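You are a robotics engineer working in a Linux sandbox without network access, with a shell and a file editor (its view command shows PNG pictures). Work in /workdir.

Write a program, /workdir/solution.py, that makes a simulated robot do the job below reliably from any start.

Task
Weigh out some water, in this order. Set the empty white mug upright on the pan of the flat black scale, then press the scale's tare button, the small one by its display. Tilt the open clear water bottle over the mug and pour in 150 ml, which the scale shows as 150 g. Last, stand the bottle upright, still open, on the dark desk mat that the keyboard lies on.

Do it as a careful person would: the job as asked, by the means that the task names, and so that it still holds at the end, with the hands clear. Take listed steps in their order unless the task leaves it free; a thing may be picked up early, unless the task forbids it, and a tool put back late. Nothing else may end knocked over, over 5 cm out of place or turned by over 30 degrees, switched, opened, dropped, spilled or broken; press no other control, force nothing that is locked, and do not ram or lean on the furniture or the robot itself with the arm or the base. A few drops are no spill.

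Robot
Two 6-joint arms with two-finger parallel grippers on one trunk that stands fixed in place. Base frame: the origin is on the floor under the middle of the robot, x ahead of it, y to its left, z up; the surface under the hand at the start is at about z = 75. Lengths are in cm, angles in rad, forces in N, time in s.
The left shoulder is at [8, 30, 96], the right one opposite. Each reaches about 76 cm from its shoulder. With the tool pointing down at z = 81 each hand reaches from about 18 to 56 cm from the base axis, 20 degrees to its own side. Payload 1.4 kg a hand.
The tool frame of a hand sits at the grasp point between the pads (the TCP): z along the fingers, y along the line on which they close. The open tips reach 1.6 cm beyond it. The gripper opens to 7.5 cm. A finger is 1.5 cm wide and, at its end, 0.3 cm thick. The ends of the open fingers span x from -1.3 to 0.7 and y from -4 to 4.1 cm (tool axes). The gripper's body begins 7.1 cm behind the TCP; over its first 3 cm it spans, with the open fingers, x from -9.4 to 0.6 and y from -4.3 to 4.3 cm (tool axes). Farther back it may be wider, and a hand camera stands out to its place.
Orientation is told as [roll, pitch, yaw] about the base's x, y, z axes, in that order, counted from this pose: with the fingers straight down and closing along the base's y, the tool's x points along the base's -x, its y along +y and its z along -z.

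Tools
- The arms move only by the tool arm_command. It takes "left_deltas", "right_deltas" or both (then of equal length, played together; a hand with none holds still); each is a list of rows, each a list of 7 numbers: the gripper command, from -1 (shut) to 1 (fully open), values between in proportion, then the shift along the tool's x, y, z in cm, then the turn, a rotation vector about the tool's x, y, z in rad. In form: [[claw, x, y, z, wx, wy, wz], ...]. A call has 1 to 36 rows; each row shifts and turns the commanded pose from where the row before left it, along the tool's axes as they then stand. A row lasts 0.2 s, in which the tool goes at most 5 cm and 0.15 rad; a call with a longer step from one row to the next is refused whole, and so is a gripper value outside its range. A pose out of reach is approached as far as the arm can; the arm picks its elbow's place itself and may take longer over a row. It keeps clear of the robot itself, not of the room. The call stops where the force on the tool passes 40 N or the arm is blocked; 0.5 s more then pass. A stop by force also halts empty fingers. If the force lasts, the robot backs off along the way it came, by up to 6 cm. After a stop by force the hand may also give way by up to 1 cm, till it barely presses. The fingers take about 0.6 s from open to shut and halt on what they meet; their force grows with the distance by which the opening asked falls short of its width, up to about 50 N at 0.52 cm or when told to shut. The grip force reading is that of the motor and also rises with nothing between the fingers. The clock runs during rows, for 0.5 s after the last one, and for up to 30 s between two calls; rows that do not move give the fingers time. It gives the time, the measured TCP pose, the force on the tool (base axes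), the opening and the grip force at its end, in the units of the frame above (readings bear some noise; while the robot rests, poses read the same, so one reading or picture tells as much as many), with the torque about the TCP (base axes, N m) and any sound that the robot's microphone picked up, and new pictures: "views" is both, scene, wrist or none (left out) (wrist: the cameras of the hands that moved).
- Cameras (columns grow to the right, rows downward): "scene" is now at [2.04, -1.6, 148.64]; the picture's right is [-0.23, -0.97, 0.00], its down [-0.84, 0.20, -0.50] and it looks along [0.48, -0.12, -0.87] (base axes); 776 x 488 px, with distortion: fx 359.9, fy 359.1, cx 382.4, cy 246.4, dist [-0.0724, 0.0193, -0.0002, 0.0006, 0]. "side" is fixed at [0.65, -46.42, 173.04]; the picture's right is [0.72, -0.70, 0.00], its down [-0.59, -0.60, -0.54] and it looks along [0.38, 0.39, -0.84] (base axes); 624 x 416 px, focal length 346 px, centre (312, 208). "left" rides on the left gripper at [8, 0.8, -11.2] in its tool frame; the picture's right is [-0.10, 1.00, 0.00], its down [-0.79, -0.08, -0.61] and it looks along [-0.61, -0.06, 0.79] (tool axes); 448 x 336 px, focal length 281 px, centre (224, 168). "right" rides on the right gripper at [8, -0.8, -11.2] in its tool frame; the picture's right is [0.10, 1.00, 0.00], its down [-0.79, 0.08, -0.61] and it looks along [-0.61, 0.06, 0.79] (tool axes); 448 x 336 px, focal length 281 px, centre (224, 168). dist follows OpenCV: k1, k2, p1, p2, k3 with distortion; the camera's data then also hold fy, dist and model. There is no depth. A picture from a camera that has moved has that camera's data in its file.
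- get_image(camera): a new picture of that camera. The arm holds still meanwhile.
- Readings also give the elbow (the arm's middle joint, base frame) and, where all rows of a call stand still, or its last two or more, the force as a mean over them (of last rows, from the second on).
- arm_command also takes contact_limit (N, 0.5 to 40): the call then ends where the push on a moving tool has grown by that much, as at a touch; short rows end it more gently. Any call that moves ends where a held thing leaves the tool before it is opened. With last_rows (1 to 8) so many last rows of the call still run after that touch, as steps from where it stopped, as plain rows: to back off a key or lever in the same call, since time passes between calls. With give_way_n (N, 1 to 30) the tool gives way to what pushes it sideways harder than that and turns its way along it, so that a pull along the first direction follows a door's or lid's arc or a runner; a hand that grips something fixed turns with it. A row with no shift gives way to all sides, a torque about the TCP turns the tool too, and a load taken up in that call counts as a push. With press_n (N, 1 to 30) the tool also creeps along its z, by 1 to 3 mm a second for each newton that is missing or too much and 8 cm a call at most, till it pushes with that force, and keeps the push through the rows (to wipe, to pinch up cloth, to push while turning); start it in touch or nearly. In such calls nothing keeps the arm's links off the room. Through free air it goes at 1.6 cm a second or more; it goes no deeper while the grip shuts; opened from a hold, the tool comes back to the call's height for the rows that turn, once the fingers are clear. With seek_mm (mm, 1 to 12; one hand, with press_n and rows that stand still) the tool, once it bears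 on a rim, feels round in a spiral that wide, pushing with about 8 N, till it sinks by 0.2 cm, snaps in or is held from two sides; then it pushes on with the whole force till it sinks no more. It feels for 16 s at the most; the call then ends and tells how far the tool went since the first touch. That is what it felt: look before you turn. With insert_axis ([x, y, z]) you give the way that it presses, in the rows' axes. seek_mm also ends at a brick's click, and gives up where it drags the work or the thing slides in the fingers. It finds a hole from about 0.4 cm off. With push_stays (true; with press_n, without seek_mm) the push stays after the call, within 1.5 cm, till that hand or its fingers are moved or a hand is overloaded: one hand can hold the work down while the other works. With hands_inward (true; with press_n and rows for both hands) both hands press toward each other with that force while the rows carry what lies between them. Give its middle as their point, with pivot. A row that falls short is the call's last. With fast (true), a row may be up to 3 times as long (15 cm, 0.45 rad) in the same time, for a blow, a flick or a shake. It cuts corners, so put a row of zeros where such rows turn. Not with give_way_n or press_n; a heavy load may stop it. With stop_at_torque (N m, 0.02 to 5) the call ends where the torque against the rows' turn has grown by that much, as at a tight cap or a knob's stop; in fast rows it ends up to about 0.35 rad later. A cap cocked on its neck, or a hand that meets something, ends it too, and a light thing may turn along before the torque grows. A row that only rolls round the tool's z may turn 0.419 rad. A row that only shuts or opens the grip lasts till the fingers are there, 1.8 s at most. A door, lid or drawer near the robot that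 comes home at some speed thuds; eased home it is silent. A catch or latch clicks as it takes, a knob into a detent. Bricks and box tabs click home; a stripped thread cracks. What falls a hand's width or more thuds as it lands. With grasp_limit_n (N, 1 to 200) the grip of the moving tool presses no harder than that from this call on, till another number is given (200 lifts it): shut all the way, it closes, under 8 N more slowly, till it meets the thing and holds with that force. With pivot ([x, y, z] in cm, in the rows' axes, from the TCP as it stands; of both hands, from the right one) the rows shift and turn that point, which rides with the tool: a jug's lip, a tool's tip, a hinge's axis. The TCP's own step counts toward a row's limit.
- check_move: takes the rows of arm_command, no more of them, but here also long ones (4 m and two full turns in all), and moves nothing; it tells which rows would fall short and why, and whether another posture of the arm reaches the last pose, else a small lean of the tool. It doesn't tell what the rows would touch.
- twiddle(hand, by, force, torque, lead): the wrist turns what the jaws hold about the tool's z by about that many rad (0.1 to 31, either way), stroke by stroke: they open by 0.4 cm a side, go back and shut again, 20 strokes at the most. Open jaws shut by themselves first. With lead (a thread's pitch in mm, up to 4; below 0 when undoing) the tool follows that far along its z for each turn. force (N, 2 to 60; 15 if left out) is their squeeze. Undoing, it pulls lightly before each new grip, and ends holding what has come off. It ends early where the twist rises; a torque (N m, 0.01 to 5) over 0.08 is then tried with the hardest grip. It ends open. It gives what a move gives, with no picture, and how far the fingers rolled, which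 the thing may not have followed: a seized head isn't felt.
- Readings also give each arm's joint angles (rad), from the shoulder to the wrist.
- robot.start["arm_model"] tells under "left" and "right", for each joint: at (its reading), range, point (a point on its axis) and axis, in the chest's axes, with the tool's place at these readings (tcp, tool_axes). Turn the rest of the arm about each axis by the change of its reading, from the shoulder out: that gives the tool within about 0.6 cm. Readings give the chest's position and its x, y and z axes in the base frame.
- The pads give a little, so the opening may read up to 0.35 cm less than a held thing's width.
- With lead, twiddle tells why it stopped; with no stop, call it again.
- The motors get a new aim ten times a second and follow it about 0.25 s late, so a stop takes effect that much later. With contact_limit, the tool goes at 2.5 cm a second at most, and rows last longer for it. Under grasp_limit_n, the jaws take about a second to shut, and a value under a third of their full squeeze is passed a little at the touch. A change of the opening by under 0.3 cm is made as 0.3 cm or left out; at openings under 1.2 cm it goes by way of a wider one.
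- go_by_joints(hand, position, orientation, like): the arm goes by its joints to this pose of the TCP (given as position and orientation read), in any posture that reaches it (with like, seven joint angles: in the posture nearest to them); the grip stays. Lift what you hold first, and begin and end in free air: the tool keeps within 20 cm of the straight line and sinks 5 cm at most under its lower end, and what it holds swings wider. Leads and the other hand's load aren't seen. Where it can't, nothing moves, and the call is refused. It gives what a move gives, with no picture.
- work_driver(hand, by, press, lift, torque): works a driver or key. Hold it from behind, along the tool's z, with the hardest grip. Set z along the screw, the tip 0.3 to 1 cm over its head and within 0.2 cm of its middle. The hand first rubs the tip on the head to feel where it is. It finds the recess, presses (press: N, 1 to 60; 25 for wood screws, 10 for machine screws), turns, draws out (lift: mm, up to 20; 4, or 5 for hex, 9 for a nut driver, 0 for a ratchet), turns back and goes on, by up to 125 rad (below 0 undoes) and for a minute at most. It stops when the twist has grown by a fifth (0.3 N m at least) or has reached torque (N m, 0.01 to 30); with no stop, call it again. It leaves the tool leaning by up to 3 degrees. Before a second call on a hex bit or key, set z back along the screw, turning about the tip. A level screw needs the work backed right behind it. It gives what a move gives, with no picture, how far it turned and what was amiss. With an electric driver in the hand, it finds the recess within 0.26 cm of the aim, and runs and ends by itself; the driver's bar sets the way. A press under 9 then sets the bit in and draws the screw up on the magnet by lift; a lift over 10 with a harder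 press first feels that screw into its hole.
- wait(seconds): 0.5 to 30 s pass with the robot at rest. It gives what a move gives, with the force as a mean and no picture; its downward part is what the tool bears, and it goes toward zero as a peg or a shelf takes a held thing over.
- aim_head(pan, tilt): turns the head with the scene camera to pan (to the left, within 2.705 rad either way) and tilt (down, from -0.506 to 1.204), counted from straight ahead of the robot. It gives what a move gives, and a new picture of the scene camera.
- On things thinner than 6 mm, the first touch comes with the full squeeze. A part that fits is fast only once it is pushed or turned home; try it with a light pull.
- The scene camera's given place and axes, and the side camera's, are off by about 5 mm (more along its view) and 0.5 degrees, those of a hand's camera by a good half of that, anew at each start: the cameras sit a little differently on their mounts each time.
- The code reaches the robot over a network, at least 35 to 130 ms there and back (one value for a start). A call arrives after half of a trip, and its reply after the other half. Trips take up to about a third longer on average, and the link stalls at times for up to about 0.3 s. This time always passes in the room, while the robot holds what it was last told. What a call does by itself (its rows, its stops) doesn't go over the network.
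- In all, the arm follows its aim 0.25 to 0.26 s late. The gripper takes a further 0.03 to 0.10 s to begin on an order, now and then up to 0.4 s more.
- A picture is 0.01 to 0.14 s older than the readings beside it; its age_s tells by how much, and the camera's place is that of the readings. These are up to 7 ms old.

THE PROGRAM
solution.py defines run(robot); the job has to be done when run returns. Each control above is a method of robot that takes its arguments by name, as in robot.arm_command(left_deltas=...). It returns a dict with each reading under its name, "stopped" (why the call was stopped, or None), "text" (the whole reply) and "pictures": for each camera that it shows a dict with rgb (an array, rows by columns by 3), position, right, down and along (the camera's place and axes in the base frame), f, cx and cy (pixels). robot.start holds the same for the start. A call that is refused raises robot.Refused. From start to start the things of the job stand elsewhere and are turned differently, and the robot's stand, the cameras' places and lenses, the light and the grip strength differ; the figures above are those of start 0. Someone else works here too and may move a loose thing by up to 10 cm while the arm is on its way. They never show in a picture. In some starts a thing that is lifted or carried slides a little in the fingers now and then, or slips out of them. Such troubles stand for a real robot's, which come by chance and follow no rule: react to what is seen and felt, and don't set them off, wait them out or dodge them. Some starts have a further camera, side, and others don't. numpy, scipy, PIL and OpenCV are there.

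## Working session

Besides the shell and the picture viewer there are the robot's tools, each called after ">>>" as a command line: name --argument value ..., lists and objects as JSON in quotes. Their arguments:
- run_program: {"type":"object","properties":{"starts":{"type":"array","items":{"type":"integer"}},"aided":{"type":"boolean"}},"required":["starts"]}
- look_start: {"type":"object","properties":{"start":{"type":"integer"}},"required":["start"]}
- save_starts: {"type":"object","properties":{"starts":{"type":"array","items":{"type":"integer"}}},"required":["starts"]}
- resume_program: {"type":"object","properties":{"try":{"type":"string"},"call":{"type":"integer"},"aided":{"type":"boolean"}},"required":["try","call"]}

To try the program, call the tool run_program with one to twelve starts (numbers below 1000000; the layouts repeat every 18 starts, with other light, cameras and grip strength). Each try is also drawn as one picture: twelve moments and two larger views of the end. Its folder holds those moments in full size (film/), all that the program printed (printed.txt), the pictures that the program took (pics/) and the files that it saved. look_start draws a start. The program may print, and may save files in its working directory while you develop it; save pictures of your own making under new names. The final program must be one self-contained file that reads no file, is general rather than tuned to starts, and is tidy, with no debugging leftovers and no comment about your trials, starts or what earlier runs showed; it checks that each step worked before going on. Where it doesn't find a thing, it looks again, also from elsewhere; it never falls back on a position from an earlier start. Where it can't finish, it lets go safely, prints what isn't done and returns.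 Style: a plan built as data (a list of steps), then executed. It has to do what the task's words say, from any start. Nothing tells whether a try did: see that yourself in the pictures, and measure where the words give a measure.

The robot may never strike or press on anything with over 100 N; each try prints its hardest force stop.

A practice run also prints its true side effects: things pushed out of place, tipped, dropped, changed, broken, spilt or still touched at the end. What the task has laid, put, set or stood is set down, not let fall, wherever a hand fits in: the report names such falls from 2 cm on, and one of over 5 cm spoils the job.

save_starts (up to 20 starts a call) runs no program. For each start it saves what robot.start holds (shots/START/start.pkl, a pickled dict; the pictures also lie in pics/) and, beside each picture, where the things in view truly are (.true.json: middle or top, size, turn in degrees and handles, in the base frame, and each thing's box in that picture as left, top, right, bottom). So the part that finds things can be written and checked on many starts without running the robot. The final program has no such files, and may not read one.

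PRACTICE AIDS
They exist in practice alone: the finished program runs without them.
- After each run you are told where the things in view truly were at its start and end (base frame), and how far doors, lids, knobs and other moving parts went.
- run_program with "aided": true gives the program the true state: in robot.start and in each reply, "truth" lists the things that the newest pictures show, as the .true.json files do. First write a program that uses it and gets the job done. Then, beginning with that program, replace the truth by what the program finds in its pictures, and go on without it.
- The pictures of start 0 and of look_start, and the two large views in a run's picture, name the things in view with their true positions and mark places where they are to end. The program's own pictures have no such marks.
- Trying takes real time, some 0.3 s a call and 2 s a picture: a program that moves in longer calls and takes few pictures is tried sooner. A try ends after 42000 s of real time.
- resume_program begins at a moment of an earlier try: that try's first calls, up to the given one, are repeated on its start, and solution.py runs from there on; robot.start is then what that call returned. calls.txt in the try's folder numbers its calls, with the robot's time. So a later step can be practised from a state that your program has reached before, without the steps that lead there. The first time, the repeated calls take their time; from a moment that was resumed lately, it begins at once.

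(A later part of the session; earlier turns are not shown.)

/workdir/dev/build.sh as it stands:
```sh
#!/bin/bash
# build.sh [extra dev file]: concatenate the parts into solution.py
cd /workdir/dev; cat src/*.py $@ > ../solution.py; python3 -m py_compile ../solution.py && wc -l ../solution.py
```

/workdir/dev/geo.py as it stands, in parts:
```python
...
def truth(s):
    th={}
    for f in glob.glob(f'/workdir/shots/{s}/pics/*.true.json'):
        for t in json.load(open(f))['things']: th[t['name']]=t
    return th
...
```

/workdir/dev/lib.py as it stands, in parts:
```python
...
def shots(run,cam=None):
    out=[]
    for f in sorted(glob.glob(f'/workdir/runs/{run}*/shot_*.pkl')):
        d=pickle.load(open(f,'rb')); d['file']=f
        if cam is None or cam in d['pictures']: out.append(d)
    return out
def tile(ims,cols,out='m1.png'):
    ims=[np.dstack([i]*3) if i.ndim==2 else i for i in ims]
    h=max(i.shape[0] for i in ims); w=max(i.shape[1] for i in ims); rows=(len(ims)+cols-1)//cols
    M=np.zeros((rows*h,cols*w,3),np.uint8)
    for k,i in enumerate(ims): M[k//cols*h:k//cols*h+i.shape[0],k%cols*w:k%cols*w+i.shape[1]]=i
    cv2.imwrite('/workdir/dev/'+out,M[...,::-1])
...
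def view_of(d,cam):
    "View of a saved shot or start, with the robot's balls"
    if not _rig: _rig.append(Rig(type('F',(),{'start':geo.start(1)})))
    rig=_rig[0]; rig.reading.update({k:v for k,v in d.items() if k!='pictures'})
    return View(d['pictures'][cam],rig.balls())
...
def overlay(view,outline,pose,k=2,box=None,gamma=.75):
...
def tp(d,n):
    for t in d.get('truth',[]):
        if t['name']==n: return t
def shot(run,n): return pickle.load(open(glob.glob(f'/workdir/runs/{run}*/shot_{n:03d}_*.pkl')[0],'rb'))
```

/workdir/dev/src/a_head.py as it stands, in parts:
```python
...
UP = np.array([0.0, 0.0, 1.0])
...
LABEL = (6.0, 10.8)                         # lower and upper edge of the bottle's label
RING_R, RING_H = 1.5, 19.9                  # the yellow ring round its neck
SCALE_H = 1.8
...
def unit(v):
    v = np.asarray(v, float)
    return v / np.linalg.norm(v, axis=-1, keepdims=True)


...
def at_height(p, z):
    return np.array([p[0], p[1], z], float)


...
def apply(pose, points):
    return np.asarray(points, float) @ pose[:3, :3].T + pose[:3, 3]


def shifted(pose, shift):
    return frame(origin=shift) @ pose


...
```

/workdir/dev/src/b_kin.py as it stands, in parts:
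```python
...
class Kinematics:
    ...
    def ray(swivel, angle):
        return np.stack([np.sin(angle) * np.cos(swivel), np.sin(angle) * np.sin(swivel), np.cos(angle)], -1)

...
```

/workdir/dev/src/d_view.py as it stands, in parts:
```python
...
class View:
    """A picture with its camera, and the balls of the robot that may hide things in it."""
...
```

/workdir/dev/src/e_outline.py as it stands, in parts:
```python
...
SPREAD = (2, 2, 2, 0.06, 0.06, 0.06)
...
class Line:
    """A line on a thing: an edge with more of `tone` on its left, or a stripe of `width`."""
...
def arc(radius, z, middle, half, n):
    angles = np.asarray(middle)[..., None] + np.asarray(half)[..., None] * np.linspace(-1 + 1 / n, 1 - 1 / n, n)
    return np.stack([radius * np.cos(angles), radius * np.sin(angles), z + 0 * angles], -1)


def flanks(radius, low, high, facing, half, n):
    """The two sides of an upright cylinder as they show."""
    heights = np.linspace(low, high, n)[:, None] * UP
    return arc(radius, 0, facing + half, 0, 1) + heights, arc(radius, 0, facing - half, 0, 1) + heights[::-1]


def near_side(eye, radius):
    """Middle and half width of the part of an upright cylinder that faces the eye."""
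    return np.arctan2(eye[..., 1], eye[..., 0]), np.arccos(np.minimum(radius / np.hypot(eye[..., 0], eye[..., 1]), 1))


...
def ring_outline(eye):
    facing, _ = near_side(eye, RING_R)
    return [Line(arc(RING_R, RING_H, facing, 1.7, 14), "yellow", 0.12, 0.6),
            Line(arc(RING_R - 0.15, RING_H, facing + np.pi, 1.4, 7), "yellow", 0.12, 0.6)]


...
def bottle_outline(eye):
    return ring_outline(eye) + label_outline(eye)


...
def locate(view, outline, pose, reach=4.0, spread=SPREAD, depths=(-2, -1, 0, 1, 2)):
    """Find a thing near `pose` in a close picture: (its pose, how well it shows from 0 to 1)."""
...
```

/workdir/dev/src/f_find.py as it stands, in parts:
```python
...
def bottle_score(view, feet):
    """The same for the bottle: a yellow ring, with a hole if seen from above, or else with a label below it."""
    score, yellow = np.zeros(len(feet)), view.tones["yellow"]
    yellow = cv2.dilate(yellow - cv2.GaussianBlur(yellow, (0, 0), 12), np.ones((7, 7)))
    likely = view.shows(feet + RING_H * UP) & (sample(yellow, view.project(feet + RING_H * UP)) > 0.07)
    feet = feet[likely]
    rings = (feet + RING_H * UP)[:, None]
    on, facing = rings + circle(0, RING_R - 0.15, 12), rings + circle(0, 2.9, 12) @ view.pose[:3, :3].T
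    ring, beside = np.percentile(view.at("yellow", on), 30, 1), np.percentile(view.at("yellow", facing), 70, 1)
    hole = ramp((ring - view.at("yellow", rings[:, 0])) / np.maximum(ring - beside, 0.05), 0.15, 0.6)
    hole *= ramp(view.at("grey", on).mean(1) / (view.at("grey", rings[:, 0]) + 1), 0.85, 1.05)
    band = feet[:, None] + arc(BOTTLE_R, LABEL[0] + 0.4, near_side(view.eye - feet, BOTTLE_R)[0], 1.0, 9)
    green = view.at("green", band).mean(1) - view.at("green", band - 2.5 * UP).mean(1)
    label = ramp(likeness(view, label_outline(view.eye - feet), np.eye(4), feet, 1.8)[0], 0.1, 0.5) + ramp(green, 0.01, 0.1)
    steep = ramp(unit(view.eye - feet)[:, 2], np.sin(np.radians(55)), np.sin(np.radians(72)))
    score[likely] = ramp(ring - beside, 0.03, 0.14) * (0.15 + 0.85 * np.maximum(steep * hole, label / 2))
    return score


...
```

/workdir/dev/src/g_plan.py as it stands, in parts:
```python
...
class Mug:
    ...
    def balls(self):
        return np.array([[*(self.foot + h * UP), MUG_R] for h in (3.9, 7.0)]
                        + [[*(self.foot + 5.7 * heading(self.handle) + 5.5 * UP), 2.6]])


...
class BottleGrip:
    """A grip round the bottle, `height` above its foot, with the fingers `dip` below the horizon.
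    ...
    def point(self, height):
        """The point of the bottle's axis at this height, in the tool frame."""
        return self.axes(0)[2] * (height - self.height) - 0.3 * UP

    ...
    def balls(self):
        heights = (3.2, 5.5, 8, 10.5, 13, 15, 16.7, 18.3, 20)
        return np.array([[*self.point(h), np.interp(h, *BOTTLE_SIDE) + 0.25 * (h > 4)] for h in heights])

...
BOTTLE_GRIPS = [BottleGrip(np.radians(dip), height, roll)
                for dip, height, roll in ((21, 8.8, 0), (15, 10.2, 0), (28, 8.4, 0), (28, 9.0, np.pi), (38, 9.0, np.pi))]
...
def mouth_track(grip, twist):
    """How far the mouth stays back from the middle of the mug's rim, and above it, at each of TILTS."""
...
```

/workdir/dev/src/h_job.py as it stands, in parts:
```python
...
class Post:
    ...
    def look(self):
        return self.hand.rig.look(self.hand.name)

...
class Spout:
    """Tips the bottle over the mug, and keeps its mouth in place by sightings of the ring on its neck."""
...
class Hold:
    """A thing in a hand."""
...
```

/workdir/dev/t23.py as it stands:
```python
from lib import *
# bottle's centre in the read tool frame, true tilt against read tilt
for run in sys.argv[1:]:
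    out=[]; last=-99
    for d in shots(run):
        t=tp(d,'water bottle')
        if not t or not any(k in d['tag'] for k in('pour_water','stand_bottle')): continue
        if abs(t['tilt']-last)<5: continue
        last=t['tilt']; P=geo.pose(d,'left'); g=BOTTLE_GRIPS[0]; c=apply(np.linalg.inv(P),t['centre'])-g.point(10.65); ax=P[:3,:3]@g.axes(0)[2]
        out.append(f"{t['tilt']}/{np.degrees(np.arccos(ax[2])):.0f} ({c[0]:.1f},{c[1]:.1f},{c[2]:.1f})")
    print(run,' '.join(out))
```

View /workdir/runs/012_start11/film.png

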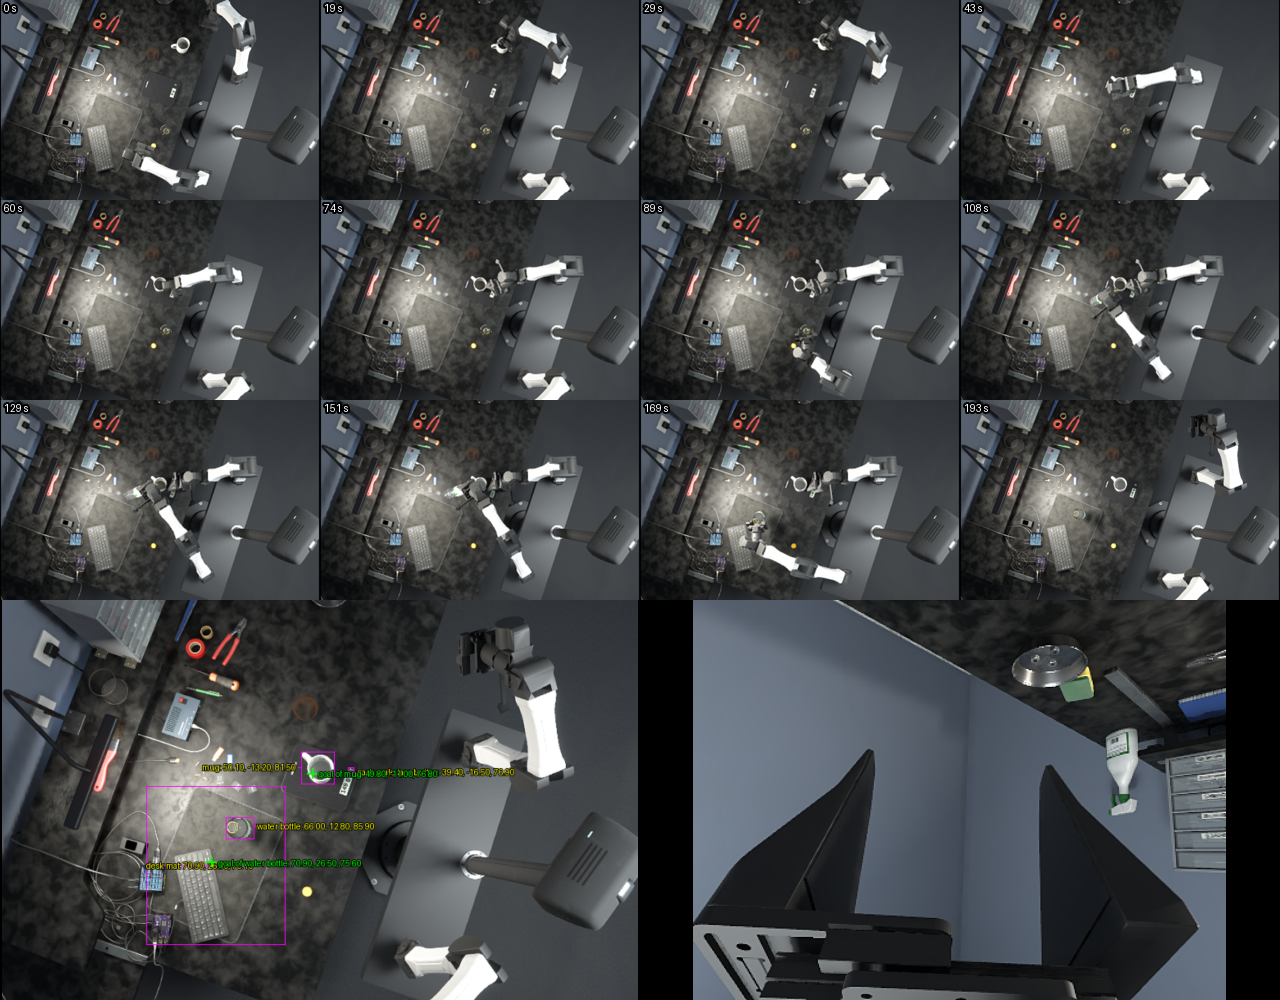

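```bash
cd /workdir/dev; cat > hook1.py <<'E'

_chk=Hold.check
def _c(self):
    self.hand.rig.look(self.hand.name); _chk(self)
Hold.check=_c
_nd0=Spout.nudge; _k=[0]
def _nd1(self,*s):
    _nd0(self,*s); _k[0]+=1
    if _k[0]%5==0: self.hand.rig.look(self.hand.name)
Spout.nudge=_nd1
_sw0=Spout.swing
def _sw1(self,*s):
    _sw0(self,*s); self.hand.rig.look(self.hand.name)
Spout.swing=_sw1
BOTTLE_SQUEEZE=18
E
./build.sh devtools.py hook1.py; grep mug_outline ../runs/012_start0/log.txt | head -4 | cut -c1-140;  grep mug_outline ../runs/010_start0/log.txt | head -4 | cut -c1-140; grep FOUND ../runs/01[02]_start0/log.txt | cut -c1-250; python3 - <<'E'
from lib import *
for g in BOTTLE_GRIPS[:2]+[BottleGrip(np.radians(12),10.8)]:
  for tw in (35,45,60,75,90,105): print(round(np.degrees(g.dip)),tw,mouth_track(g,np.radians(tw))[4:11,1])
E
cat src/b_kin.py | sed -n 75,139p
```

```text
1884 ../solution.py
#8    locate mug_outline q 0.63 at [ 48.89 -41.56  76.37] d [0.54 0.19 1.37] rot [ 2.3 -2.6  0.1]
#10    locate mug_outline q 0.62 at [ 49.19 -41.89  76.17] d [0.72 0.05 1.17] rot [-0.5 -2.9 -0.5]
#14    locate mug_outline q 0.57 at [ 48.75 -41.63  76.32] d [-0.44  0.26  0.15] rot [ 1.9 -2.9  0.3]
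#29    locate mug_outline q 0.75 at [ 49.71 -10.73  78.01] d [0.63 0.56 1.21] rot [ 2.6 -4.1  0.2]
#8    locate mug_outline q 0.15 at [ 47.84 -46.26  72.12] d [-0.51 -4.51 -2.88] rot [ 1.3  1.1 -0.1]
#16    locate mug_outline q 0.79 at [ 53.16 -47.28  76.06] d [0.96 0.07 1.06] rot [ 0.5 -5.3  0.3]
#18    locate mug_outline q 0.73 at [ 53.14 -47.32  75.98] d [0.86 0.05 0.98] rot [-0.6 -4.1  0.2]
#21    locate mug_outline q 0.53 at [ 51.71 -47.34  76.62] d [-1.43 -0.02  0.64] rot [ 1.3 -1.9 -0.2]
../runs/010_start0/log.txt:FOUND missing [] scale (array([ 49.09, -11.27,  76.8 ]), -1) mug Mug(foot=array([ 48.35, -41.75,  75.  ]), handle=np.float64(5.026548245743669)) bottle [34.35 12.85 75.  ]
../runs/010_start0/log.txt:FOUND missing [] scale (array([ 49.09, -11.32,  76.8 ]), -1) mug Mug(foot=array([ 52.2 , -47.35,  75.  ]), handle=np.float64(5.026548245743669)) bottle [34.35 12.85 75.  ]
../runs/010_start0/log.txt:FOUND missing [] scale (array([ 49.07, -11.32,  76.8 ]), -1) mug Mug(foot=array([ 50.1 , -12.35,  76.8 ]), handle=np.float64(5.026548245743669)) bottle [34.7 12.5 75. ]
../runs/012_start0/log.txt:FOUND missing [] scale (array([ 49.08, -11.29,  76.8 ]), -1) mug Mug(foot=array([ 48.35, -41.75,  75.  ]), handle=np.float64(5.026548245743669)) bottle [34.35 12.85 75.  ]
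21 35 [10.29  9.22  8.14  5.11  4.12  3.45  2.82]
21 45 [10.29  9.22  8.14  5.11  4.12  3.45  2.84]
21 60 [10.88  9.34  8.33  5.74  5.09  4.74  4.31]
21 75 [11.57 10.3   9.46  6.98  6.25  5.98  5.58]
21 90 [12.01 10.81 10.13  7.71  7.04  6.77  6.45]
21 105 [13.46 12.26 11.38  8.67  7.93  7.22  6.91]
15 35 [10.29  9.22  8.14  5.11  4.12  3.45  2.82]
15 45 [10.29  9.22  8.14  5.11  4.12  3.45  2.82]
15 60 [11.25  9.67  8.39  5.13  4.39  3.92  3.69]
15 75 [11.62 10.29  9.32  6.49  5.92  5.56  5.33]
15 90 [11.76 10.81  9.8   7.35  6.91  6.73  6.57]
15 105 [13.22 12.16 11.36  8.8   8.    7.6   7.3 ]
12 35 [10.29  9.22  8.14  5.11  4.12  3.45  2.82]
12 45 [10.43  9.22  8.14  5.11  4.12  3.45  2.82]
12 60 [11.44  9.97  8.48  5.11  4.12  3.45  3.14]
12 75 [11.48 10.44  9.34  6.23  5.75  5.24  5.07]
12 90 [11.75 10.71  9.82  7.35  6.84  6.71  6.58]
12 105 [13.11 12.17 11.31  8.79  8.05  7.7   7.48]
            bend = np.arccos((r * r + h * h - self.upper ** 2 - self.fore ** 2) / (2 * self.upper * self.fore))
        a = np.arctan2(r, h) - np.arctan2(self.fore * np.sin(bend), self.upper + self.fore * np.cos(bend))
        b = bend - self.crook
        return np.stack([swivel, a, b, total - a - b, yaw, roll], -1)

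    def slack(self, q):
        """How far each posture is from a joint's end or a singular one; below 0 if out of reach."""
        q = np.atleast_2d(q)
        ends = np.minimum(q - self.low, self.high - q).min(1)
        wrist = self.chain(np.nan_to_num(q))[4]
        singular = np.minimum.reduce([q[:, 2] + self.crook - 0.3, 1.45 - abs(q[:, 4]),
                                      (np.linalg.norm((wrist - self.base)[:, :2], axis=1) - 11) / 20])
        return np.nan_to_num(np.minimum(ends, singular), nan=-1)

    def balls(self, q, carried):
        """Centres and radii of balls that cover the arm and, last, `carried` (tool frame)."""
        shoulder, elbow, corner, pitch, wrist, across, poses = self.chain(np.nan_to_num(q))
        links = [(shoulder + (elbow - shoulder) * t, 4.0) for t in (0.25, 0.5, 0.75)] + [(elbow, 4.8)]
        links += [(corner + (pitch - corner) * t, 3.8) for t in (0, 0.25, 0.5, 0.75, 1)]
        links += [((pitch + wrist) / 2, 3.4), (wrist - 4.5 * across, 3.6), (wrist - 7.5 * across, 3.8)]
        hand = carried[:, :3] @ poses[:, :3, :3].transpose(0, 2, 1) + poses[:, None, :3, 3]
        centres = np.concatenate([np.stack([c for c, _ in links], 1), hand], 1)
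        return centres, np.concatenate([[r for _, r in links], carried[:, 3]])


LINK_BALLS, UPPER_BALLS = 12, 3


def box_distance(points, low, high):
    beyond = np.maximum(np.subtract(low, points), np.subtract(points, high))
    return np.linalg.norm(np.maximum(beyond, 0), axis=-1) + np.minimum(beyond.max(-1), 0)


def column_distance(points, centre, radius, top):
    side = np.linalg.norm(points[..., :2] - np.asarray(centre)[:2], axis=-1) - radius
    above = points[..., 2] - top
    return np.hypot(np.maximum(side, 0), np.maximum(above, 0)) + np.minimum(np.maximum(side, above), 0)


@dataclass
class Space:
    """What one arm has to keep clear of."""
    arm: Kinematics
    carried: np.ndarray                              # balls of the hand and its load
    columns: list = field(default_factory=list)      # (centre, radius, top) of standing things
    others: tuple = None                             # balls of the other arm
    floor: float = DESK_Z

    def clearance(self, q):
        centres, radii = self.arm.balls(q, self.carried)
        gaps = [box_distance(centres, (-9, -44, 79), (16, 44, 86.4)), column_distance(centres, (-3, 0), 4, 200)]
        gaps += [column_distance(centres, *column) for column in self.columns]
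        gap = (np.min(gaps, 0) - radii).min(1)
        gap = np.minimum(gap, (centres[..., 2] - radii)[:, UPPER_BALLS:].min(1) - self.floor)
        hand, hand_radii = centres[:, LINK_BALLS - 3:], radii[LINK_BALLS - 3:]
        gap = np.minimum(gap, (column_distance(hand, self.arm.base, 5.5, 100) - hand_radii).min(1))
        pairs = [(hand, hand_radii, centres[:, :UPPER_BALLS], radii[:UPPER_BALLS]),
                 (centres[:, LINK_BALLS + 15:], radii[LINK_BALLS + 15:], centres[:, 3:7], radii[3:7])]
        if self.others is not None:
            pairs.append((centres, radii + 1, *self.others))
        for a, ra, b, rb in pairs:
            squares = (a * a).sum(-1)[:, :, None] + (b * b).sum(-1)[:, None] - 2 * a @ b.transpose(0, 2, 1)
            gap = np.minimum(gap, (np.sqrt(np.maximum(squares, 0)) - ra[:, None] - rb).min((1, 2)))
        return gap
```

>>> run_program --starts '[11]' --aided true

```text
start 11: the program ran to its end; ended at 294 s after 250 calls; force stops 0; side effects: none; picture: runs/013_start11/film.png
truly, at the start (base frame, cm): mug middle [44.9, -40.7, 79.7], turned 25.0 degrees; parts scale pan top [49.8, -11.0, 76.8], turned -90.0 degrees; parts scale tare button middle [39.4, -16.5, 76.9], slid to -0.0 (shut 0.0, open 0.2); water bottle middle [36.2, 12.8, 85.6], turned 7.0 degrees; desk mat middle [70.9, 26.5, 75.1], turned -93.0 degrees; lid middle [40.0, 25.0, 75.6], turned -90.0 degrees; FN key middle [62.4, 43.8, 76.1], slid to -0.0 (shut 0.0, open 0.2); Menu key middle [63.4, 42.2, 76.1], slid to -0.0 (shut 0.0, open 0.2); left Ctrl key middle [61.3, 45.6, 76.1], slid to -0.0 (shut 0.0, open 0.2); Alt key middle [64.4, 40.6, 76.2], slid to -0.0 (shut 0.0, open 0.2); space bar middle [67.4, 35.8, 76.2], slid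 to -0.0 (shut 0.0, open 0.2); left Shift key middle [63.3, 45.7, 76.3], slid to -0.0 (shut 0.0, open 0.2); Z key middle [64.9, 43.1, 76.4], slid to -0.0 (shut 0.0, open 0.2); X key middle [65.9, 41.5, 76.4], slid to -0.0 (shut 0.0, open 0.2); C key middle [66.9, 39.9, 76.4], slid to -0.0 (shut 0.0, open 0.2); V key middle [67.9, 38.3, 76.4], slid to -0.0 (shut 0.0, open 0.2)
truly, at the end (base frame, cm): mug middle [49.9, -13.4, 81.5], turned -36.0 degrees; parts scale pan top [49.8, -11.0, 76.8], turned -90.0 degrees; parts scale tare button middle [39.4, -16.5, 76.9], slid to -0.0 (shut 0.0, open 0.2); water bottle middle [65.0, 14.0, 85.9], turned 4.0 degrees; desk mat middle [70.9, 26.6, 75.1], turned -93.0 degrees
truly, parts that move: parts scale tare button slides from 0 (shut) to 2 (open) mm: -0 at the start, -0 to 2 on the way, -0 at the end; FN key slides from 0 (shut) to 2 (open) mm: -0 at the start, -0 to -0 on the way, -0 at the end; Menu key slides from 0 (shut) to 2 (open) mm: -0 at the start, -0 to -0 on the way, -0 at the end; left Ctrl key slides from 0 (shut) to 2 (open) mm: -0 at the start, -0 to -0 on the way, -0 at the end; Alt key slides from 0 (shut) to 2 (open) mm: -0 at the start, -0 to -0 on the way, -0 at the end; space bar slides from 0 (shut) to 2 (open) mm: -0 at the start, -0 to -0 on the way, -0 at the end; left Shift key slides from 0 (shut) to 2 (open) mm: -0 at the start, -0 to -0 on the way, -0 at the end; Z key slides from 0 (shut) to 2 (open) mm: -0 at the start, -0 to -0 on the way, -0 at the end
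Could not pour in 150 g: the bottle's mouth does not show over the mug.
Done; the scale shows 152 g.
```

```bash
cd /workdir/dev; python3 t23.py 013_start11; grep -n -B24 "TROUBLE" ../runs/013_start11/log.txt | cut -c1-150 | head -40; python3 - <<'E'
from lib import *
S=[d for d in shots('013_start11','left') if 'check' in d['tag'] or 'pour' in d['tag'] or 'take' in d['tag'] or 'stand' in d['tag']]
ims=[]
for d in S[:20]:
    im=cv2.resize(d['pictures']['left']['rgb'],None,fx=.6,fy=.6,interpolation=cv2.INTER_AREA); t=tp(d,'water bottle')
    cv2.putText(im,d['file'].split('shot_')[1][:3]+' '+d['tag'][-22:]+f" {t and t['tilt']}",(2,14),0,.4,(255,255,0),1); ims.append(im)
tile(ims,5); print(len(S))
E
```

```text
013_start11 3/1 (2.8,0.3,0.5) 58/62 (2.8,-0.2,1.0) 4/0 (1.7,0.2,0.3) 58/62 (1.6,-0.4,0.8) 64/68 (1.6,-0.4,1.0) 69/73 (1.5,-0.4,1.2) 75/79 (1.5,-0.4,1.2) 81/85 (1.4,-0.5,1.2) 86/90 (1.3,-0.5,1.3) 78/84 (0.9,-0.6,1.6) 8/0 (1.5,0.3,1.0) 0/3 (-1.2,0.0,10.1)
64-#62    locate bottle_outline q 0.82 at [36.23 13.02 75.41] d [ 0.83 -0.18  0.41] rot [ 2.3 -0.2  0.1]
65-#63 t93.1 pick_bottle/close_in/line l n6 [33.59 19.72 85.75] F [ 4.1  3.8 -2.1] w 7.51 0.1 
66-#64    locate bottle_outline q 0.80 at [36.28 12.89 75.65] d [ 0.05 -0.13  0.24] rot [ 2.  -0.4  0.1]
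67-#65 t94.9 pick_bottle/close_in/line l n5 [34.94 16.12 85.23] F [-0.5  2.2  2.9] w 7.51 0.1 
68-#66    locate bottle_outline q 0.70 at [36.36 13.01 75.83] d [0.08 0.11 0.18] rot [ 1.3 -1.2  0.2]
69-#67 t97.1 pick_bottle/line l n7 [35.92 12.73 84.25] F [ 0.   1.6 -0.6] w 7.51 0.0 
70-#68 t97.9 pick_bottle/line/settle l n1 [36.35 12.46 84.63] F [-1.9  1.5 -0.3] w 7.51 0.1 
71-#69 t100.7 pick_bottle/take/grip l n2 [36.34 12.39 84.56] F [-2.2  0.4  1. ] w 5.7 11.8 
72-#71 t102.5 pick_bottle/take/line l n6 [35.56 12.95 86.25] F [ 1.9 -1.9 -2.8] w 5.7 11.7 
73-#72 t103.7 pick_bottle/take/line/settle l n3 [36.   12.68 87.48] F [ 1.5  0.5 -6.4] w 5.7 11.3 
74-#73 t104.6 pick_bottle/take/line/settle l n2 [36.18 12.38 88.01] F [ 1.1  0.6 -6.9] w 5.7 12.1 
75-#75 t108.3 pour_water/carry l n15 [51.65  1.25 88.75] F [-4.2  3.1 -2.6] w 5.7 12.1 
76-#76 t109.3 pour_water/carry/settle l n2 [51.93  1.21 87.42] F [-4.5  1.4 -2.1] w 5.7 11.3 
77-#78    locate panel_outline q 1.00 at [ 50.17 -10.58  78.32] d [ 0.46 -0.55  1.52] rot [ 0.5 -1.6 -0.2]
78-#78    locate mug_outline q 0.41 at [ 48.95 -12.05  78.43] d [ 0.4  -1.03  1.63] rot [ 0.6 -1.2 -0.1]
79-#78    READ 0 exp 0 true tilt 3
80-#79 t114.8 pour_water/swing l n21 [51.96  0.06 89.11] F [-5.3  7.  -4.9] w 5.75 14.1 
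81-#80 t115.8 pour_water/swing/settle l n2 [51.95  0.33 88.56] F [-6.8  7.5 -4.4] w 5.72 13.2 
82-#83    locate ring_outline q 0.17 at [52.53  9.58 82.61] d [-1.51  2.84 -3.66] rot [ 0.1  0.2 -0.1]
83-#84 t122.9 pour_water/take_post/travel r n31 [ 38.74 -16.25  91.44] F [-2.9 -1.2 -1.6] w 7.51 0.0 
84-#85    locate panel_outline q 1.00 at [50.11 -9.73 77.98] d [0.4  0.3  1.18] rot [ 2.  -0.8  0.3]
85-#85    locate mug_outline q 0.85 at [ 48.7  -11.75  79.09] d [ 0.16 -0.74  2.29] rot [ 0.6 -4.2  0.3]
86-#85    READ 0 exp 0 true tilt 58
87-#86    locate ring_outline q 0.35 at [52.21  8.65 86.73] d [-1.12  1.67 -0.21] rot [-0.1  0.4 -0. ]
88:TROUBLE <run_path>.Trouble: the bottle's mouth does not show over the mug
23
```

View /workdir/dev/m1.png

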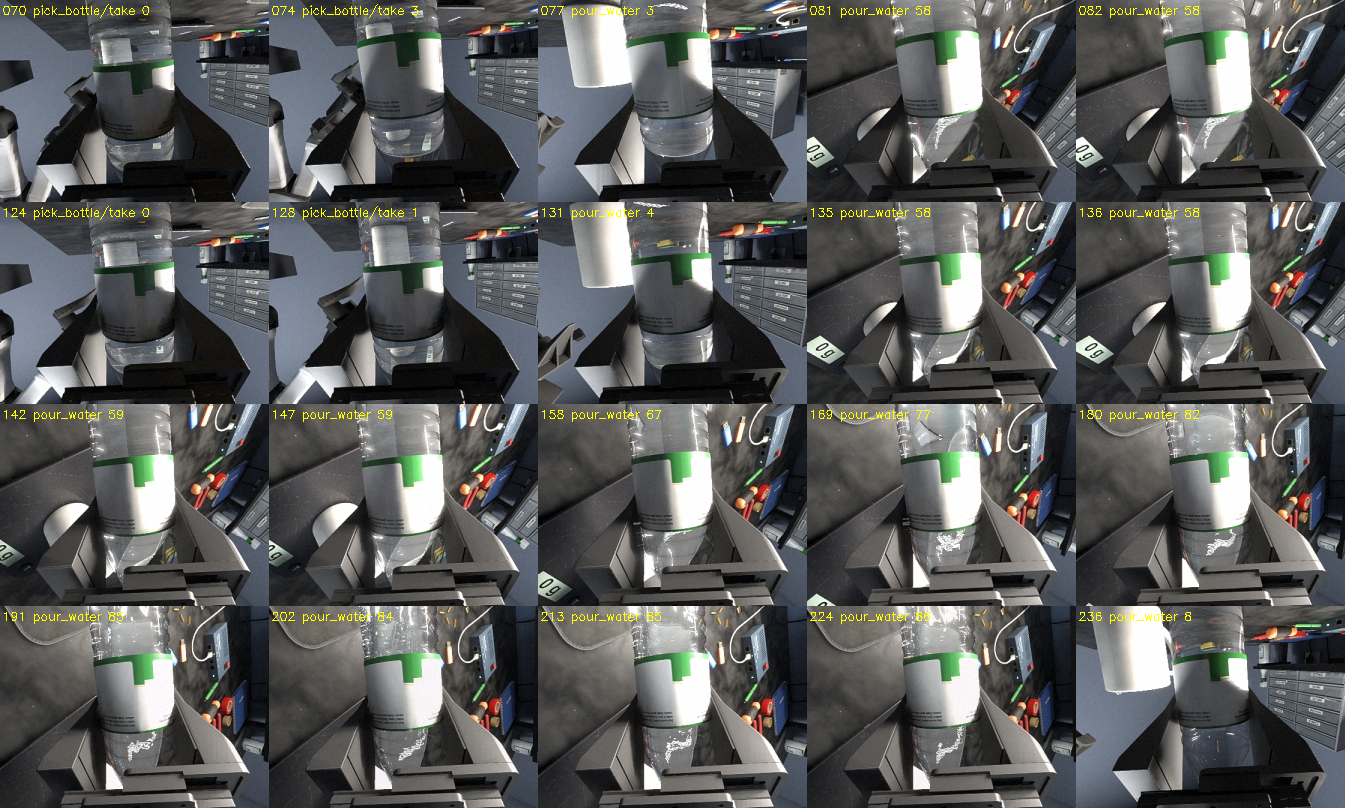

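```bash
cd /workdir/dev; cat > t24.py <<'E'
from lib import *
ims=[]; Q=[]
for run,ns in (('012_start0',(77,87,133)),('012_start9',(79,143)),('012_start11',(134,)),('012_start8',(96,107)),('013_start11',(83,86)),('010_start0',(91,230))):
    for n in ns:
        name,pose,found,q=pickle.load(open(f'/workdir/runs/{run}/fit_{n:03d}_ring_outline.pkl','rb'))
        d=shot(run,n); v=view_of(d,list(d['pictures'])[0]); v2=View(d['pictures'][list(d['pictures'])[0]])
        f2,q2=locate(v2,ring_outline,pose,4,depths=(0,))
        for vv,f,qq in ((v,found,q),(v2,f2,q2)):
            im=overlay(vv,ring_outline,f,2,(200,200),1).copy(); cv2.putText(im,f'{run[4:]} {n} {qq:.2f}',(2,12),0,.45,(0,255,255),1); ims.append(im)
tile(ims,6)
E
python3 t24.py
```

```text
(no output)
```

View /workdir/dev/m1.png

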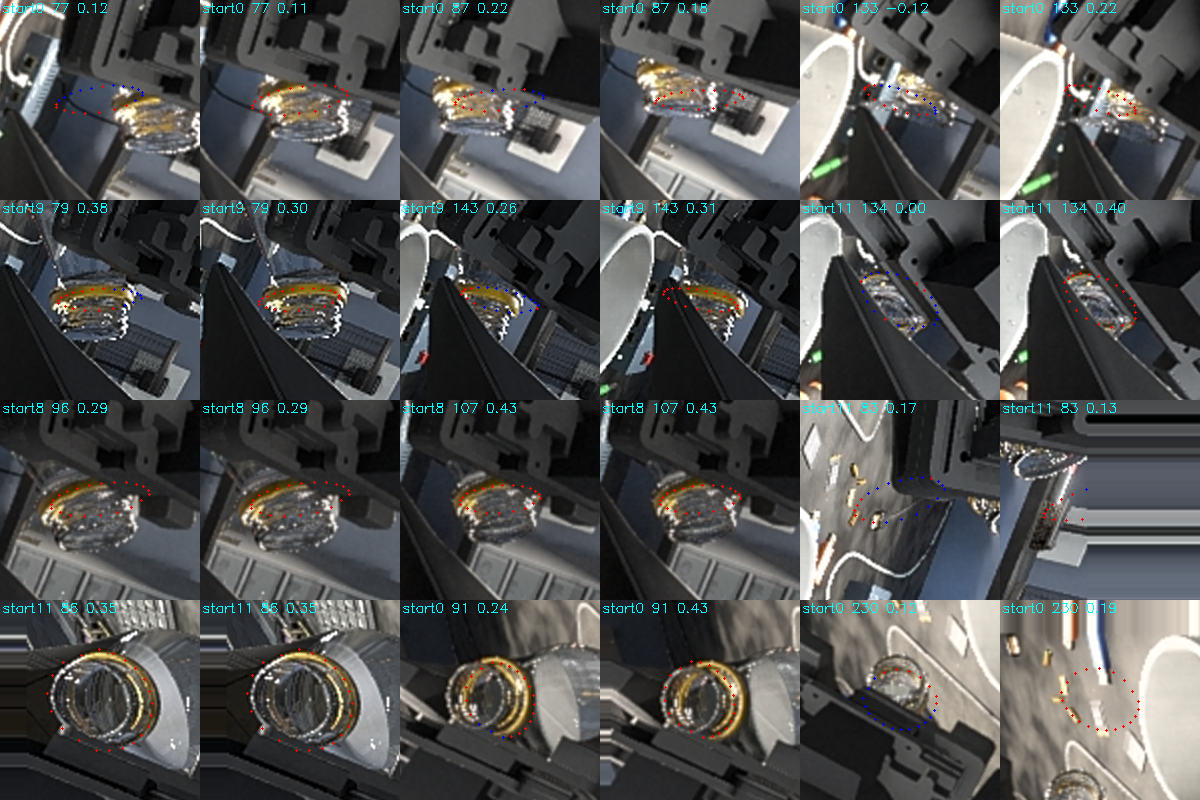

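```bash
cd /workdir/dev; cat > t21.py <<'E'
from lib import *
data=[]
for run in sorted(glob.glob('/workdir/runs/01[023]_*')):
    run=os.path.basename(run); fs=sorted(glob.glob(f'/workdir/runs/{run}/fit_*ring*.pkl'))
    for f in fs[:3]+fs[5::9]:
        n=int(f.split('fit_')[1].split('_')[0]); name,pose,found,q=pickle.load(open(f,'rb'))
        d=shot(run+'/',n) if 0 else pickle.load(open(glob.glob(f'/workdir/runs/{run}/shot_{n:03d}_*.pkl')[0],'rb')); v=view_of(d,list(d['pictures'])[0]); v.balls=v.balls.copy(); data.append((run,n,v,pose,found,q))
def mk(c,w,r,r2,n2=7,h=RING_H):
    def o(eye):
        facing,_=near_side(eye,RING_R)
        return [Line(arc(r,h,facing,1.7,14),'yellow',c,w),Line(arc(r2,h,facing+np.pi,1.4,n2),'yellow',c,w)]
    return o
for a in ((.12,.6,1.5,1.35),(.12,.6,1.35,1.2),(.12,.6,1.25,1.15),(.12,.5,1.35,1.2),(.12,.6,1.35,1.2,4),(.12,.6,1.15,1.05)):
    rng=np.random.default_rng(0); o=mk(*a); Q=[];D=[];F=[];S=[]
    for run,n,v,pose,found,q in data:
        f,qq=locate(v,o,pose,3,depths=(0,)); ray=unit(apply(found,RING_H*UP)-v.eye); S.append(abs(ray@pose[:3,2])<.6)
        Q.append(qq); D.append((apply(f,RING_H*UP)-apply(pose,RING_H*UP))@ray)
        s=unit(np.cross(ray,rng.normal(size=3)))*8
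        F.append(locate(v,o,shifted(pose,s),3,depths=(0,))[1])
    Q,S,D=np.array(Q),np.array(S),np.array(D)
    print(a,'front',np.percentile(Q[~S],[10,25,50,90]),'side',np.percentile(Q[S],[10,25,50,90]),'depth',np.percentile(D[Q>.5],[25,50,75]),'decoy',np.percentile(F,[75,90,97,100]),len(Q),S.sum())
E
python3 t21.py; python3 -c "
import geo
T=geo.truth(0)
for n in ('mug','water bottle','lid'): print({k:v for k,v in T[n].items() if k!='box'})"
```

```text
(0.12, 0.6, 1.5, 1.35) front [0.42 0.61 0.74 0.92] side [0.   0.18 0.44 0.66] depth [0.34 0.78 1.24] decoy [0.11 0.24 0.29 0.5 ] 90 44
(0.12, 0.6, 1.35, 1.2) front [0.57 0.67 0.78 0.95] side [0.   0.16 0.46 0.75] depth [-0.9  -0.29  0.31] decoy [0.12 0.23 0.31 0.55] 90 44
(0.12, 0.6, 1.25, 1.15) front [0.56 0.7  0.8  0.94] side [0.   0.25 0.41 0.74] depth [-1.87 -0.87 -0.06] decoy [0.14 0.24 0.38 0.53] 90 44
(0.12, 0.5, 1.35, 1.2) front [0.54 0.64 0.74 0.92] side [0.   0.26 0.46 0.7 ] depth [-0.88 -0.51  0.46] decoy [0.09 0.23 0.3  0.49] 90 44
(0.12, 0.6, 1.35, 1.2, 4) front [0.59 0.68 0.81 0.97] side [0.   0.3  0.56 0.74] depth [-0.79 -0.22  0.35] decoy [0.14 0.26 0.37 0.56] 90 44
(0.12, 0.6, 1.15, 1.05) front [0.5  0.64 0.75 0.92] side [0.   0.26 0.48 0.74] depth [-2.82 -1.64 -0.32] decoy [0.11 0.25 0.36 0.54] 90 44
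{'name': 'mug', 'centre': [49.5, -43.3, 79.7], 'size': [11.6, 7.8, 9.5], 'yaw': -69.0, 'tilt': 0, 'foot_top_z': [75.0, 84.5], 'handles': [[51.4, -48.3, 80.5]]}
{'name': 'water bottle', 'centre': [34.9, 13.0, 85.6], 'size': [6.4, 6.4, 21.3], 'yaw': -118.0, 'tilt': 0, 'foot_top_z': [75.0, 96.3]}
{'name': 'lid', 'centre': [40.0, 25.0, 75.6], 'size': [3.2, 3.2, 1.3], 'yaw': -90.0, 'tilt': 0, 'foot_top_z': [75.0, 76.3]}
```

```bash
cd /workdir/dev; sed -i 's/^RING_R, RING_H = 1.5, 19.9  /RING_R, RING_H = 1.38, 19.9 /' src/a_head.py; sed -i 's/rings + circle(0, RING_R - 0.15, 12)/rings + circle(0, RING_R, 12)/' src/f_find.py; sed -i 's/facing + np.pi, 1.4, 7), "yellow"/facing + np.pi, 1.4, 4), "yellow"/' src/e_outline.py; grep -n "RING_R" src/*.py | cut -c1-150; sed -n 1,40p src/b_kin.py | cut -c1-170; cat > t25.py <<'E'
from lib import *
run='013_start11'; ims=[]; g=BOTTLE_GRIPS[0]
S=[d for d in shots(run,'left') if any(k in d['tag'] for k in('pour','take','stand_bottle/carry'))and 'post' not in d['tag']]
def tv(d,h):
    v=View(d['pictures'][h]); v.pose=np.linalg.inv(geo.pose(d,h))@v.pose; return v
nom=np.linalg.inv(g.pose(np.zeros(3),0)); last=nom
for d in S:
    v=tv(d,'left'); t0=time.process_time()
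    f,q=locate(v,label_outline,nom,2.5,(2,.3,2,.02,.2,.02),(-1,0,1)); dt=time.process_time()-t0
    D=f@np.linalg.inv(nom); p=apply(D,g.point(g.height))-g.point(g.height); r=np.degrees(Rotation.from_matrix(D[:3,:3]).as_rotvec())
    print(d['file'].split('shot_')[1][:3],d['tag'][-20:],f'{q:.2f}',p,r,round(dt,2))
    im=overlay(v,label_outline,f,1); ims.append(im[:260,100:340])
tile(ims[:20],5)
E
python3 t25.py
```

```text
src/a_head.py:27:RING_R, RING_H = 1.38, 19.9                 # the yellow ring round its neck
src/e_outline.py:64:    facing, _ = near_side(eye, RING_R)
src/e_outline.py:65:    return [Line(arc(RING_R, RING_H, facing, 1.7, 14), "yellow", 0.12, 0.6),
src/e_outline.py:66:            Line(arc(RING_R - 0.15, RING_H, facing + np.pi, 1.4, 4), "yellow", 0.12, 0.6)]
src/f_find.py:31:    on, facing = rings + circle(0, RING_R, 12), rings + circle(0, 2.9, 12) @ view.pose[:3, :3].T

# ---------------------------------------------------------------- arm model

def hand_balls(opening):
    """Balls (x, y, z, radius) in the tool frame that cover a hand; the last four are its camera."""
    balls = [(-4.4, 0, z, 3.1) for z in (-17, -14, -11)]
    balls += [(x, y, -8.3, 1.6) for x in (-8.2, -5.8, -3.3, -0.8) for y in (-3, 0, 3)]
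    for z, back, r, n in ((1.1, -0.5, 0.5, 1), (-0.1, -2.0, 0.6, 2), (-1.5, -3.2, 0.7, 3),
                          (-3.0, -4.5, 0.85, 3), (-4.6, -6.8, 1.0, 4), (-6.2, -8.9, 1.15, 5)):
        balls += [(x, side * (opening / 2 + r), z, r) for x in np.linspace(back, 0.5 - r, n) for side in (-1, 1)]
    balls += [(-0.6, y, -7.3, 1.25) for y in (-3, -1.5, 0, 1.5, 3)]
    balls += [(x, 0, -12.2, 1.2) for x in (0.5, 3, 5.5)] + [(8.7, 0, -11.9, 2.1)]
    return np.array(balls, float)


class Kinematics:
    """One arm: swivel, shoulder, elbow, wrist pitch, wrist yaw and roll, measured on arm_model."""

    def __init__(self, model, chest):
        used = [0, 1, 3, 4, 5, 6]
        point = np.array(model["point"])[used] + chest
        axis, at = np.array(model["axis"])[used], np.array(model["at"])[used]
        out = np.cross(axis[1], UP)
        upper, fore = point[2] - point[1], point[3] - point[2]
        along = np.cross(axis[1], axis[4])
        wrist = point[3] + ((point[4] - point[3]) @ along) * along
        self.base = at_height(point[0], point[1][2])
        self.offset = (point[1] - point[0]) @ out
        self.upper, self.fore = np.linalg.norm(upper), np.linalg.norm(fore)
        self.crook = np.arctan2(fore @ out, fore[2]) - at[1] - at[2]
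        self.neck = np.linalg.norm(wrist - point[3])
        self.tcp = np.array(model["tool_axes"]) @ (np.array(model["tcp"]) + chest - wrist)
        limits = np.array(model["range"])[used]
        limits[4] -= limits[4].mean()
        limits[0] = -2.3, 2.3
        self.low, self.high = limits.T

    @staticmethod
    def ray(swivel, angle):
        return np.stack([np.sin(angle) * np.cos(swivel), np.sin(angle) * np.sin(swivel), np.cos(angle)], -1)
070 pick_bottle/take 0.78 [-0.34  0.14  0.93] [-0.15  2.01  0.26] 0.06
074 pick_bottle/take 0.76 [1.22 0.11 1.07] [ 0.26 -3.81 -0.76] 0.06
077 pour_water 0.71 [1.17 0.1  1.47] [ 0.25 -2.11 -0.67] 0.06
081 pour_water 0.59 [1.3  0.13 1.19] [ 0.27 -4.09 -0.82] 0.06
082 pour_water 0.52 [1.2  0.11 0.83] [ 0.02 -8.32 -0.17] 0.06
124 pick_bottle/take 0.78 [-0.37  0.17  0.97] [-0.2   0.76  0.33] 0.06
128 pick_bottle/take 0.78 [-0.44  0.11  1.02] [-0.12 -0.58  0.22] 0.06
131 pour_water 0.78 [0.02 0.18 1.28] [-0.03 -2.27 -0.1 ] 0.06
135 pour_water 0.61 [0.22 0.19 1.19] [ 0.1  -0.82 -0.44] 0.06
136 pour_water 0.61 [0.27 0.2  1.21] [ 0.15  0.14 -0.63] 0.06
142 pour_water 0.61 [0.26 0.17 1.16] [-0.12 -0.18  0.12] 0.06
147 pour_water 0.56 [0.19 0.19 1.18] [ 0.05 -0.96 -0.32] 0.06
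158 pour_water 0.60 [0.46 0.06 0.67] [-0.11 -2.94  0.16] 0.06
169 pour_water 0.56 [0.16 0.2  1.57] [ 0.05 -3.27 -0.3 ] 0.06
180 pour_water 0.64 [0.14 0.19 1.64] [ 0.08 -3.19 -0.37] 0.06
191 pour_water 0.71 [0.07 0.17 1.68] [ 0.15 -4.34 -0.48] 0.06
202 pour_water 0.65 [0.22 0.28 0.95] [-0.25 -8.    0.23] 0.06
213 pour_water 0.56 [0.09 0.08 1.25] [ 0.1  -9.03 -0.28] 0.06
224 pour_water 0.59 [0.16 0.12 1.2 ] [ 0.02 -7.45 -0.17] 0.06
236 pour_water 0.67 [0.09 0.06 1.24] [ 0.03 -7.86 -0.13] 0.06
240 nd_bottle/carry_over 0.69 [0.08 0.31 1.28] [-0.29 -7.67  0.31] 0.06
```

View /workdir/dev/m1.png

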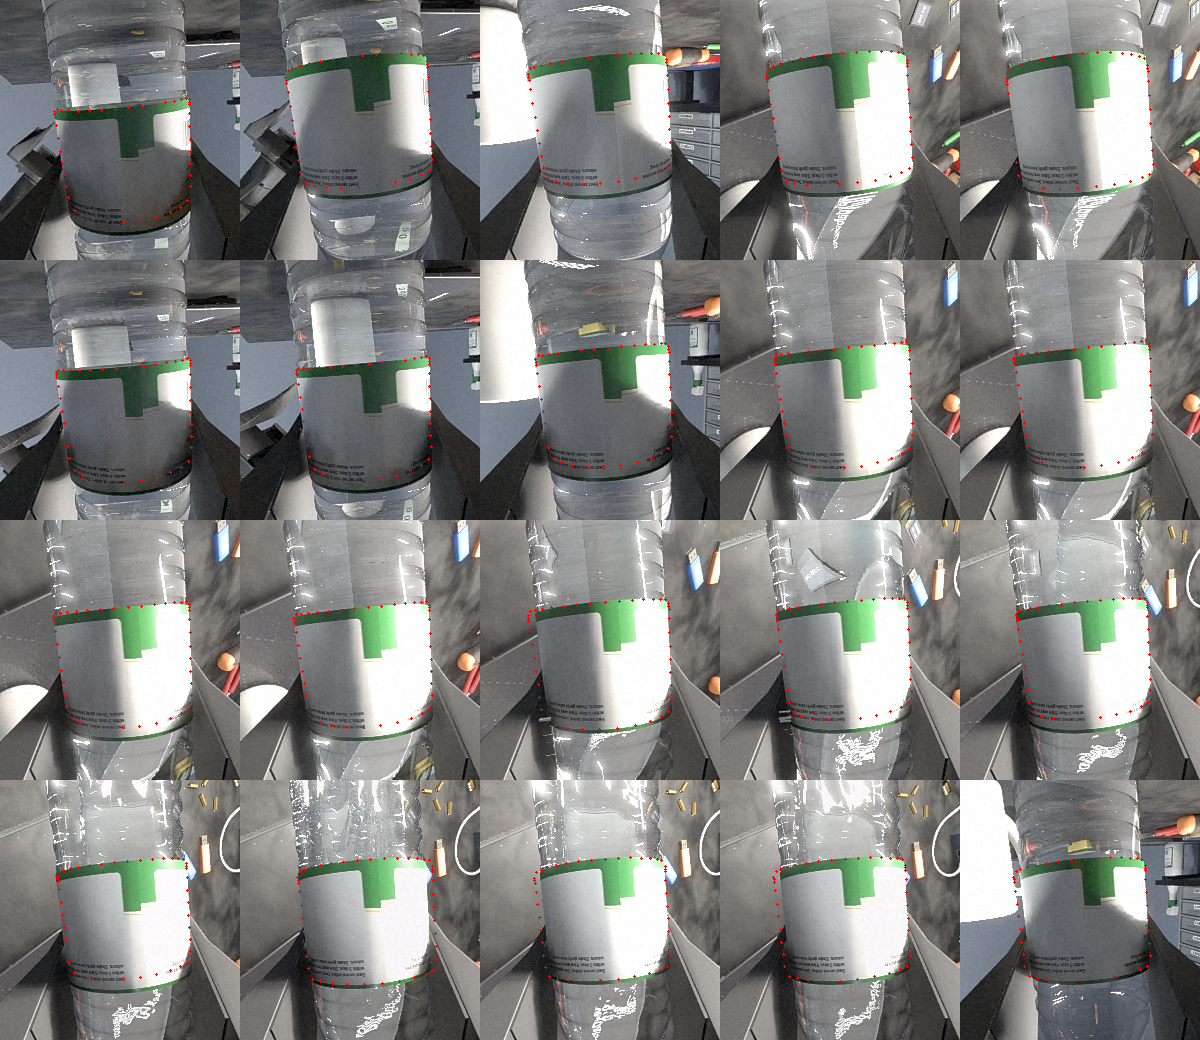

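```bash
cd /workdir/dev; cat > t26.py <<'E'
from lib import *
def mk(R,low,high):
    def o(eye):
        facing,half=near_side(eye,R)
        return [Line(arc(R,low,facing,.85*half,16),'green',.22),Line(arc(R,high,facing,-.8*half,14),'green',.1,.25),
            *(Line(p,'green',.2) for p in flanks(R,low+.1,low+.35,facing,half,4)),
            *(Line(p,'light',.35,either_side=True) for p in flanks(R,low+.8,high-.5,facing,half,8))]
    return o
seqs=[]
for run in sorted(glob.glob('/workdir/runs/01[023]_*')):
    run=os.path.basename(run); s=[]
    for f in sorted(glob.glob(f'/workdir/runs/{run}/fit_*bottle_outline.pkl')):
        n=int(f.split('fit_')[1].split('_')[0]); d=pickle.load(open(glob.glob(f'/workdir/runs/{run}/shot_{n:03d}_*.pkl')[0],'rb'))
        if 'pick_bottle' in d['tag'] and len(s)<4 and (not s or n-s[-1][0]<5): s.append((n,View(d['pictures']['left']),pickle.load(open(f,'rb'))[2]))
    if len(s)>=3: seqs.append((run,s))
if __name__=='__main__':
  for R,low,high in ((3.2,6,11.3),(3.2,6,11.5),(3.2,6,11.7),(3.1,6,11.2),(3.1,6,11.4),(3.0,6,11.0),(3.0,6,11.2)):
    o=mk(R,low,high); dr=[];Q=[];rot=[];rr=[]
    for run,s in seqs:
        P=[];E=[]
        for n,v,f in s:
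            g,q=locate(v,o,f,1,SPREAD,(-1,0,1)); Q.append(q); P.append(apply(g,8.5*UP)); E.append(v.eye)
            ray=unit(at_height(P[-1]-v.eye,0)); rot.append(np.degrees(g[:3,2]@ray))
        ray=unit(P[-1]-E[-1]); dist=[np.linalg.norm(p-e) for p,e in zip(P,E)]
        dr.append(((P[0]-P[-1])@ray)/(dist[0]-dist[-1]))
    print(R,low,high,'q',np.mean(Q).round(3),'drift',np.percentile(dr,[25,50,75]).round(3),'lean',np.percentile(rot,[25,50,75]),len(seqs))
E
python3 t26.py
```

```text
3.2 6 11.3 q 0.658 drift [-0.35 -0.09  0.07] lean [-0.29  0.79  1.96] 12
3.2 6 11.5 q 0.644 drift [-0.21 -0.09 -0.05] lean [0.39 0.95 1.82] 12
3.2 6 11.7 q 0.607 drift [-0.08 -0.04 -0.02] lean [0.06 0.77 1.66] 12
3.1 6 11.2 q 0.686 drift [-0.06  0.05  0.07] lean [-0.29  0.61  1.28] 12
3.1 6 11.4 q 0.674 drift [-0.16  0.06  0.11] lean [-0.42  0.69  1.37] 12
3.0 6 11.0 q 0.691 drift [-0.03  0.04  0.06] lean [-0.39  0.63  1.44] 12
3.0 6 11.2 q 0.681 drift [-0.21  0.04  0.08] lean [-0.29  0.61  1.24] 12
```

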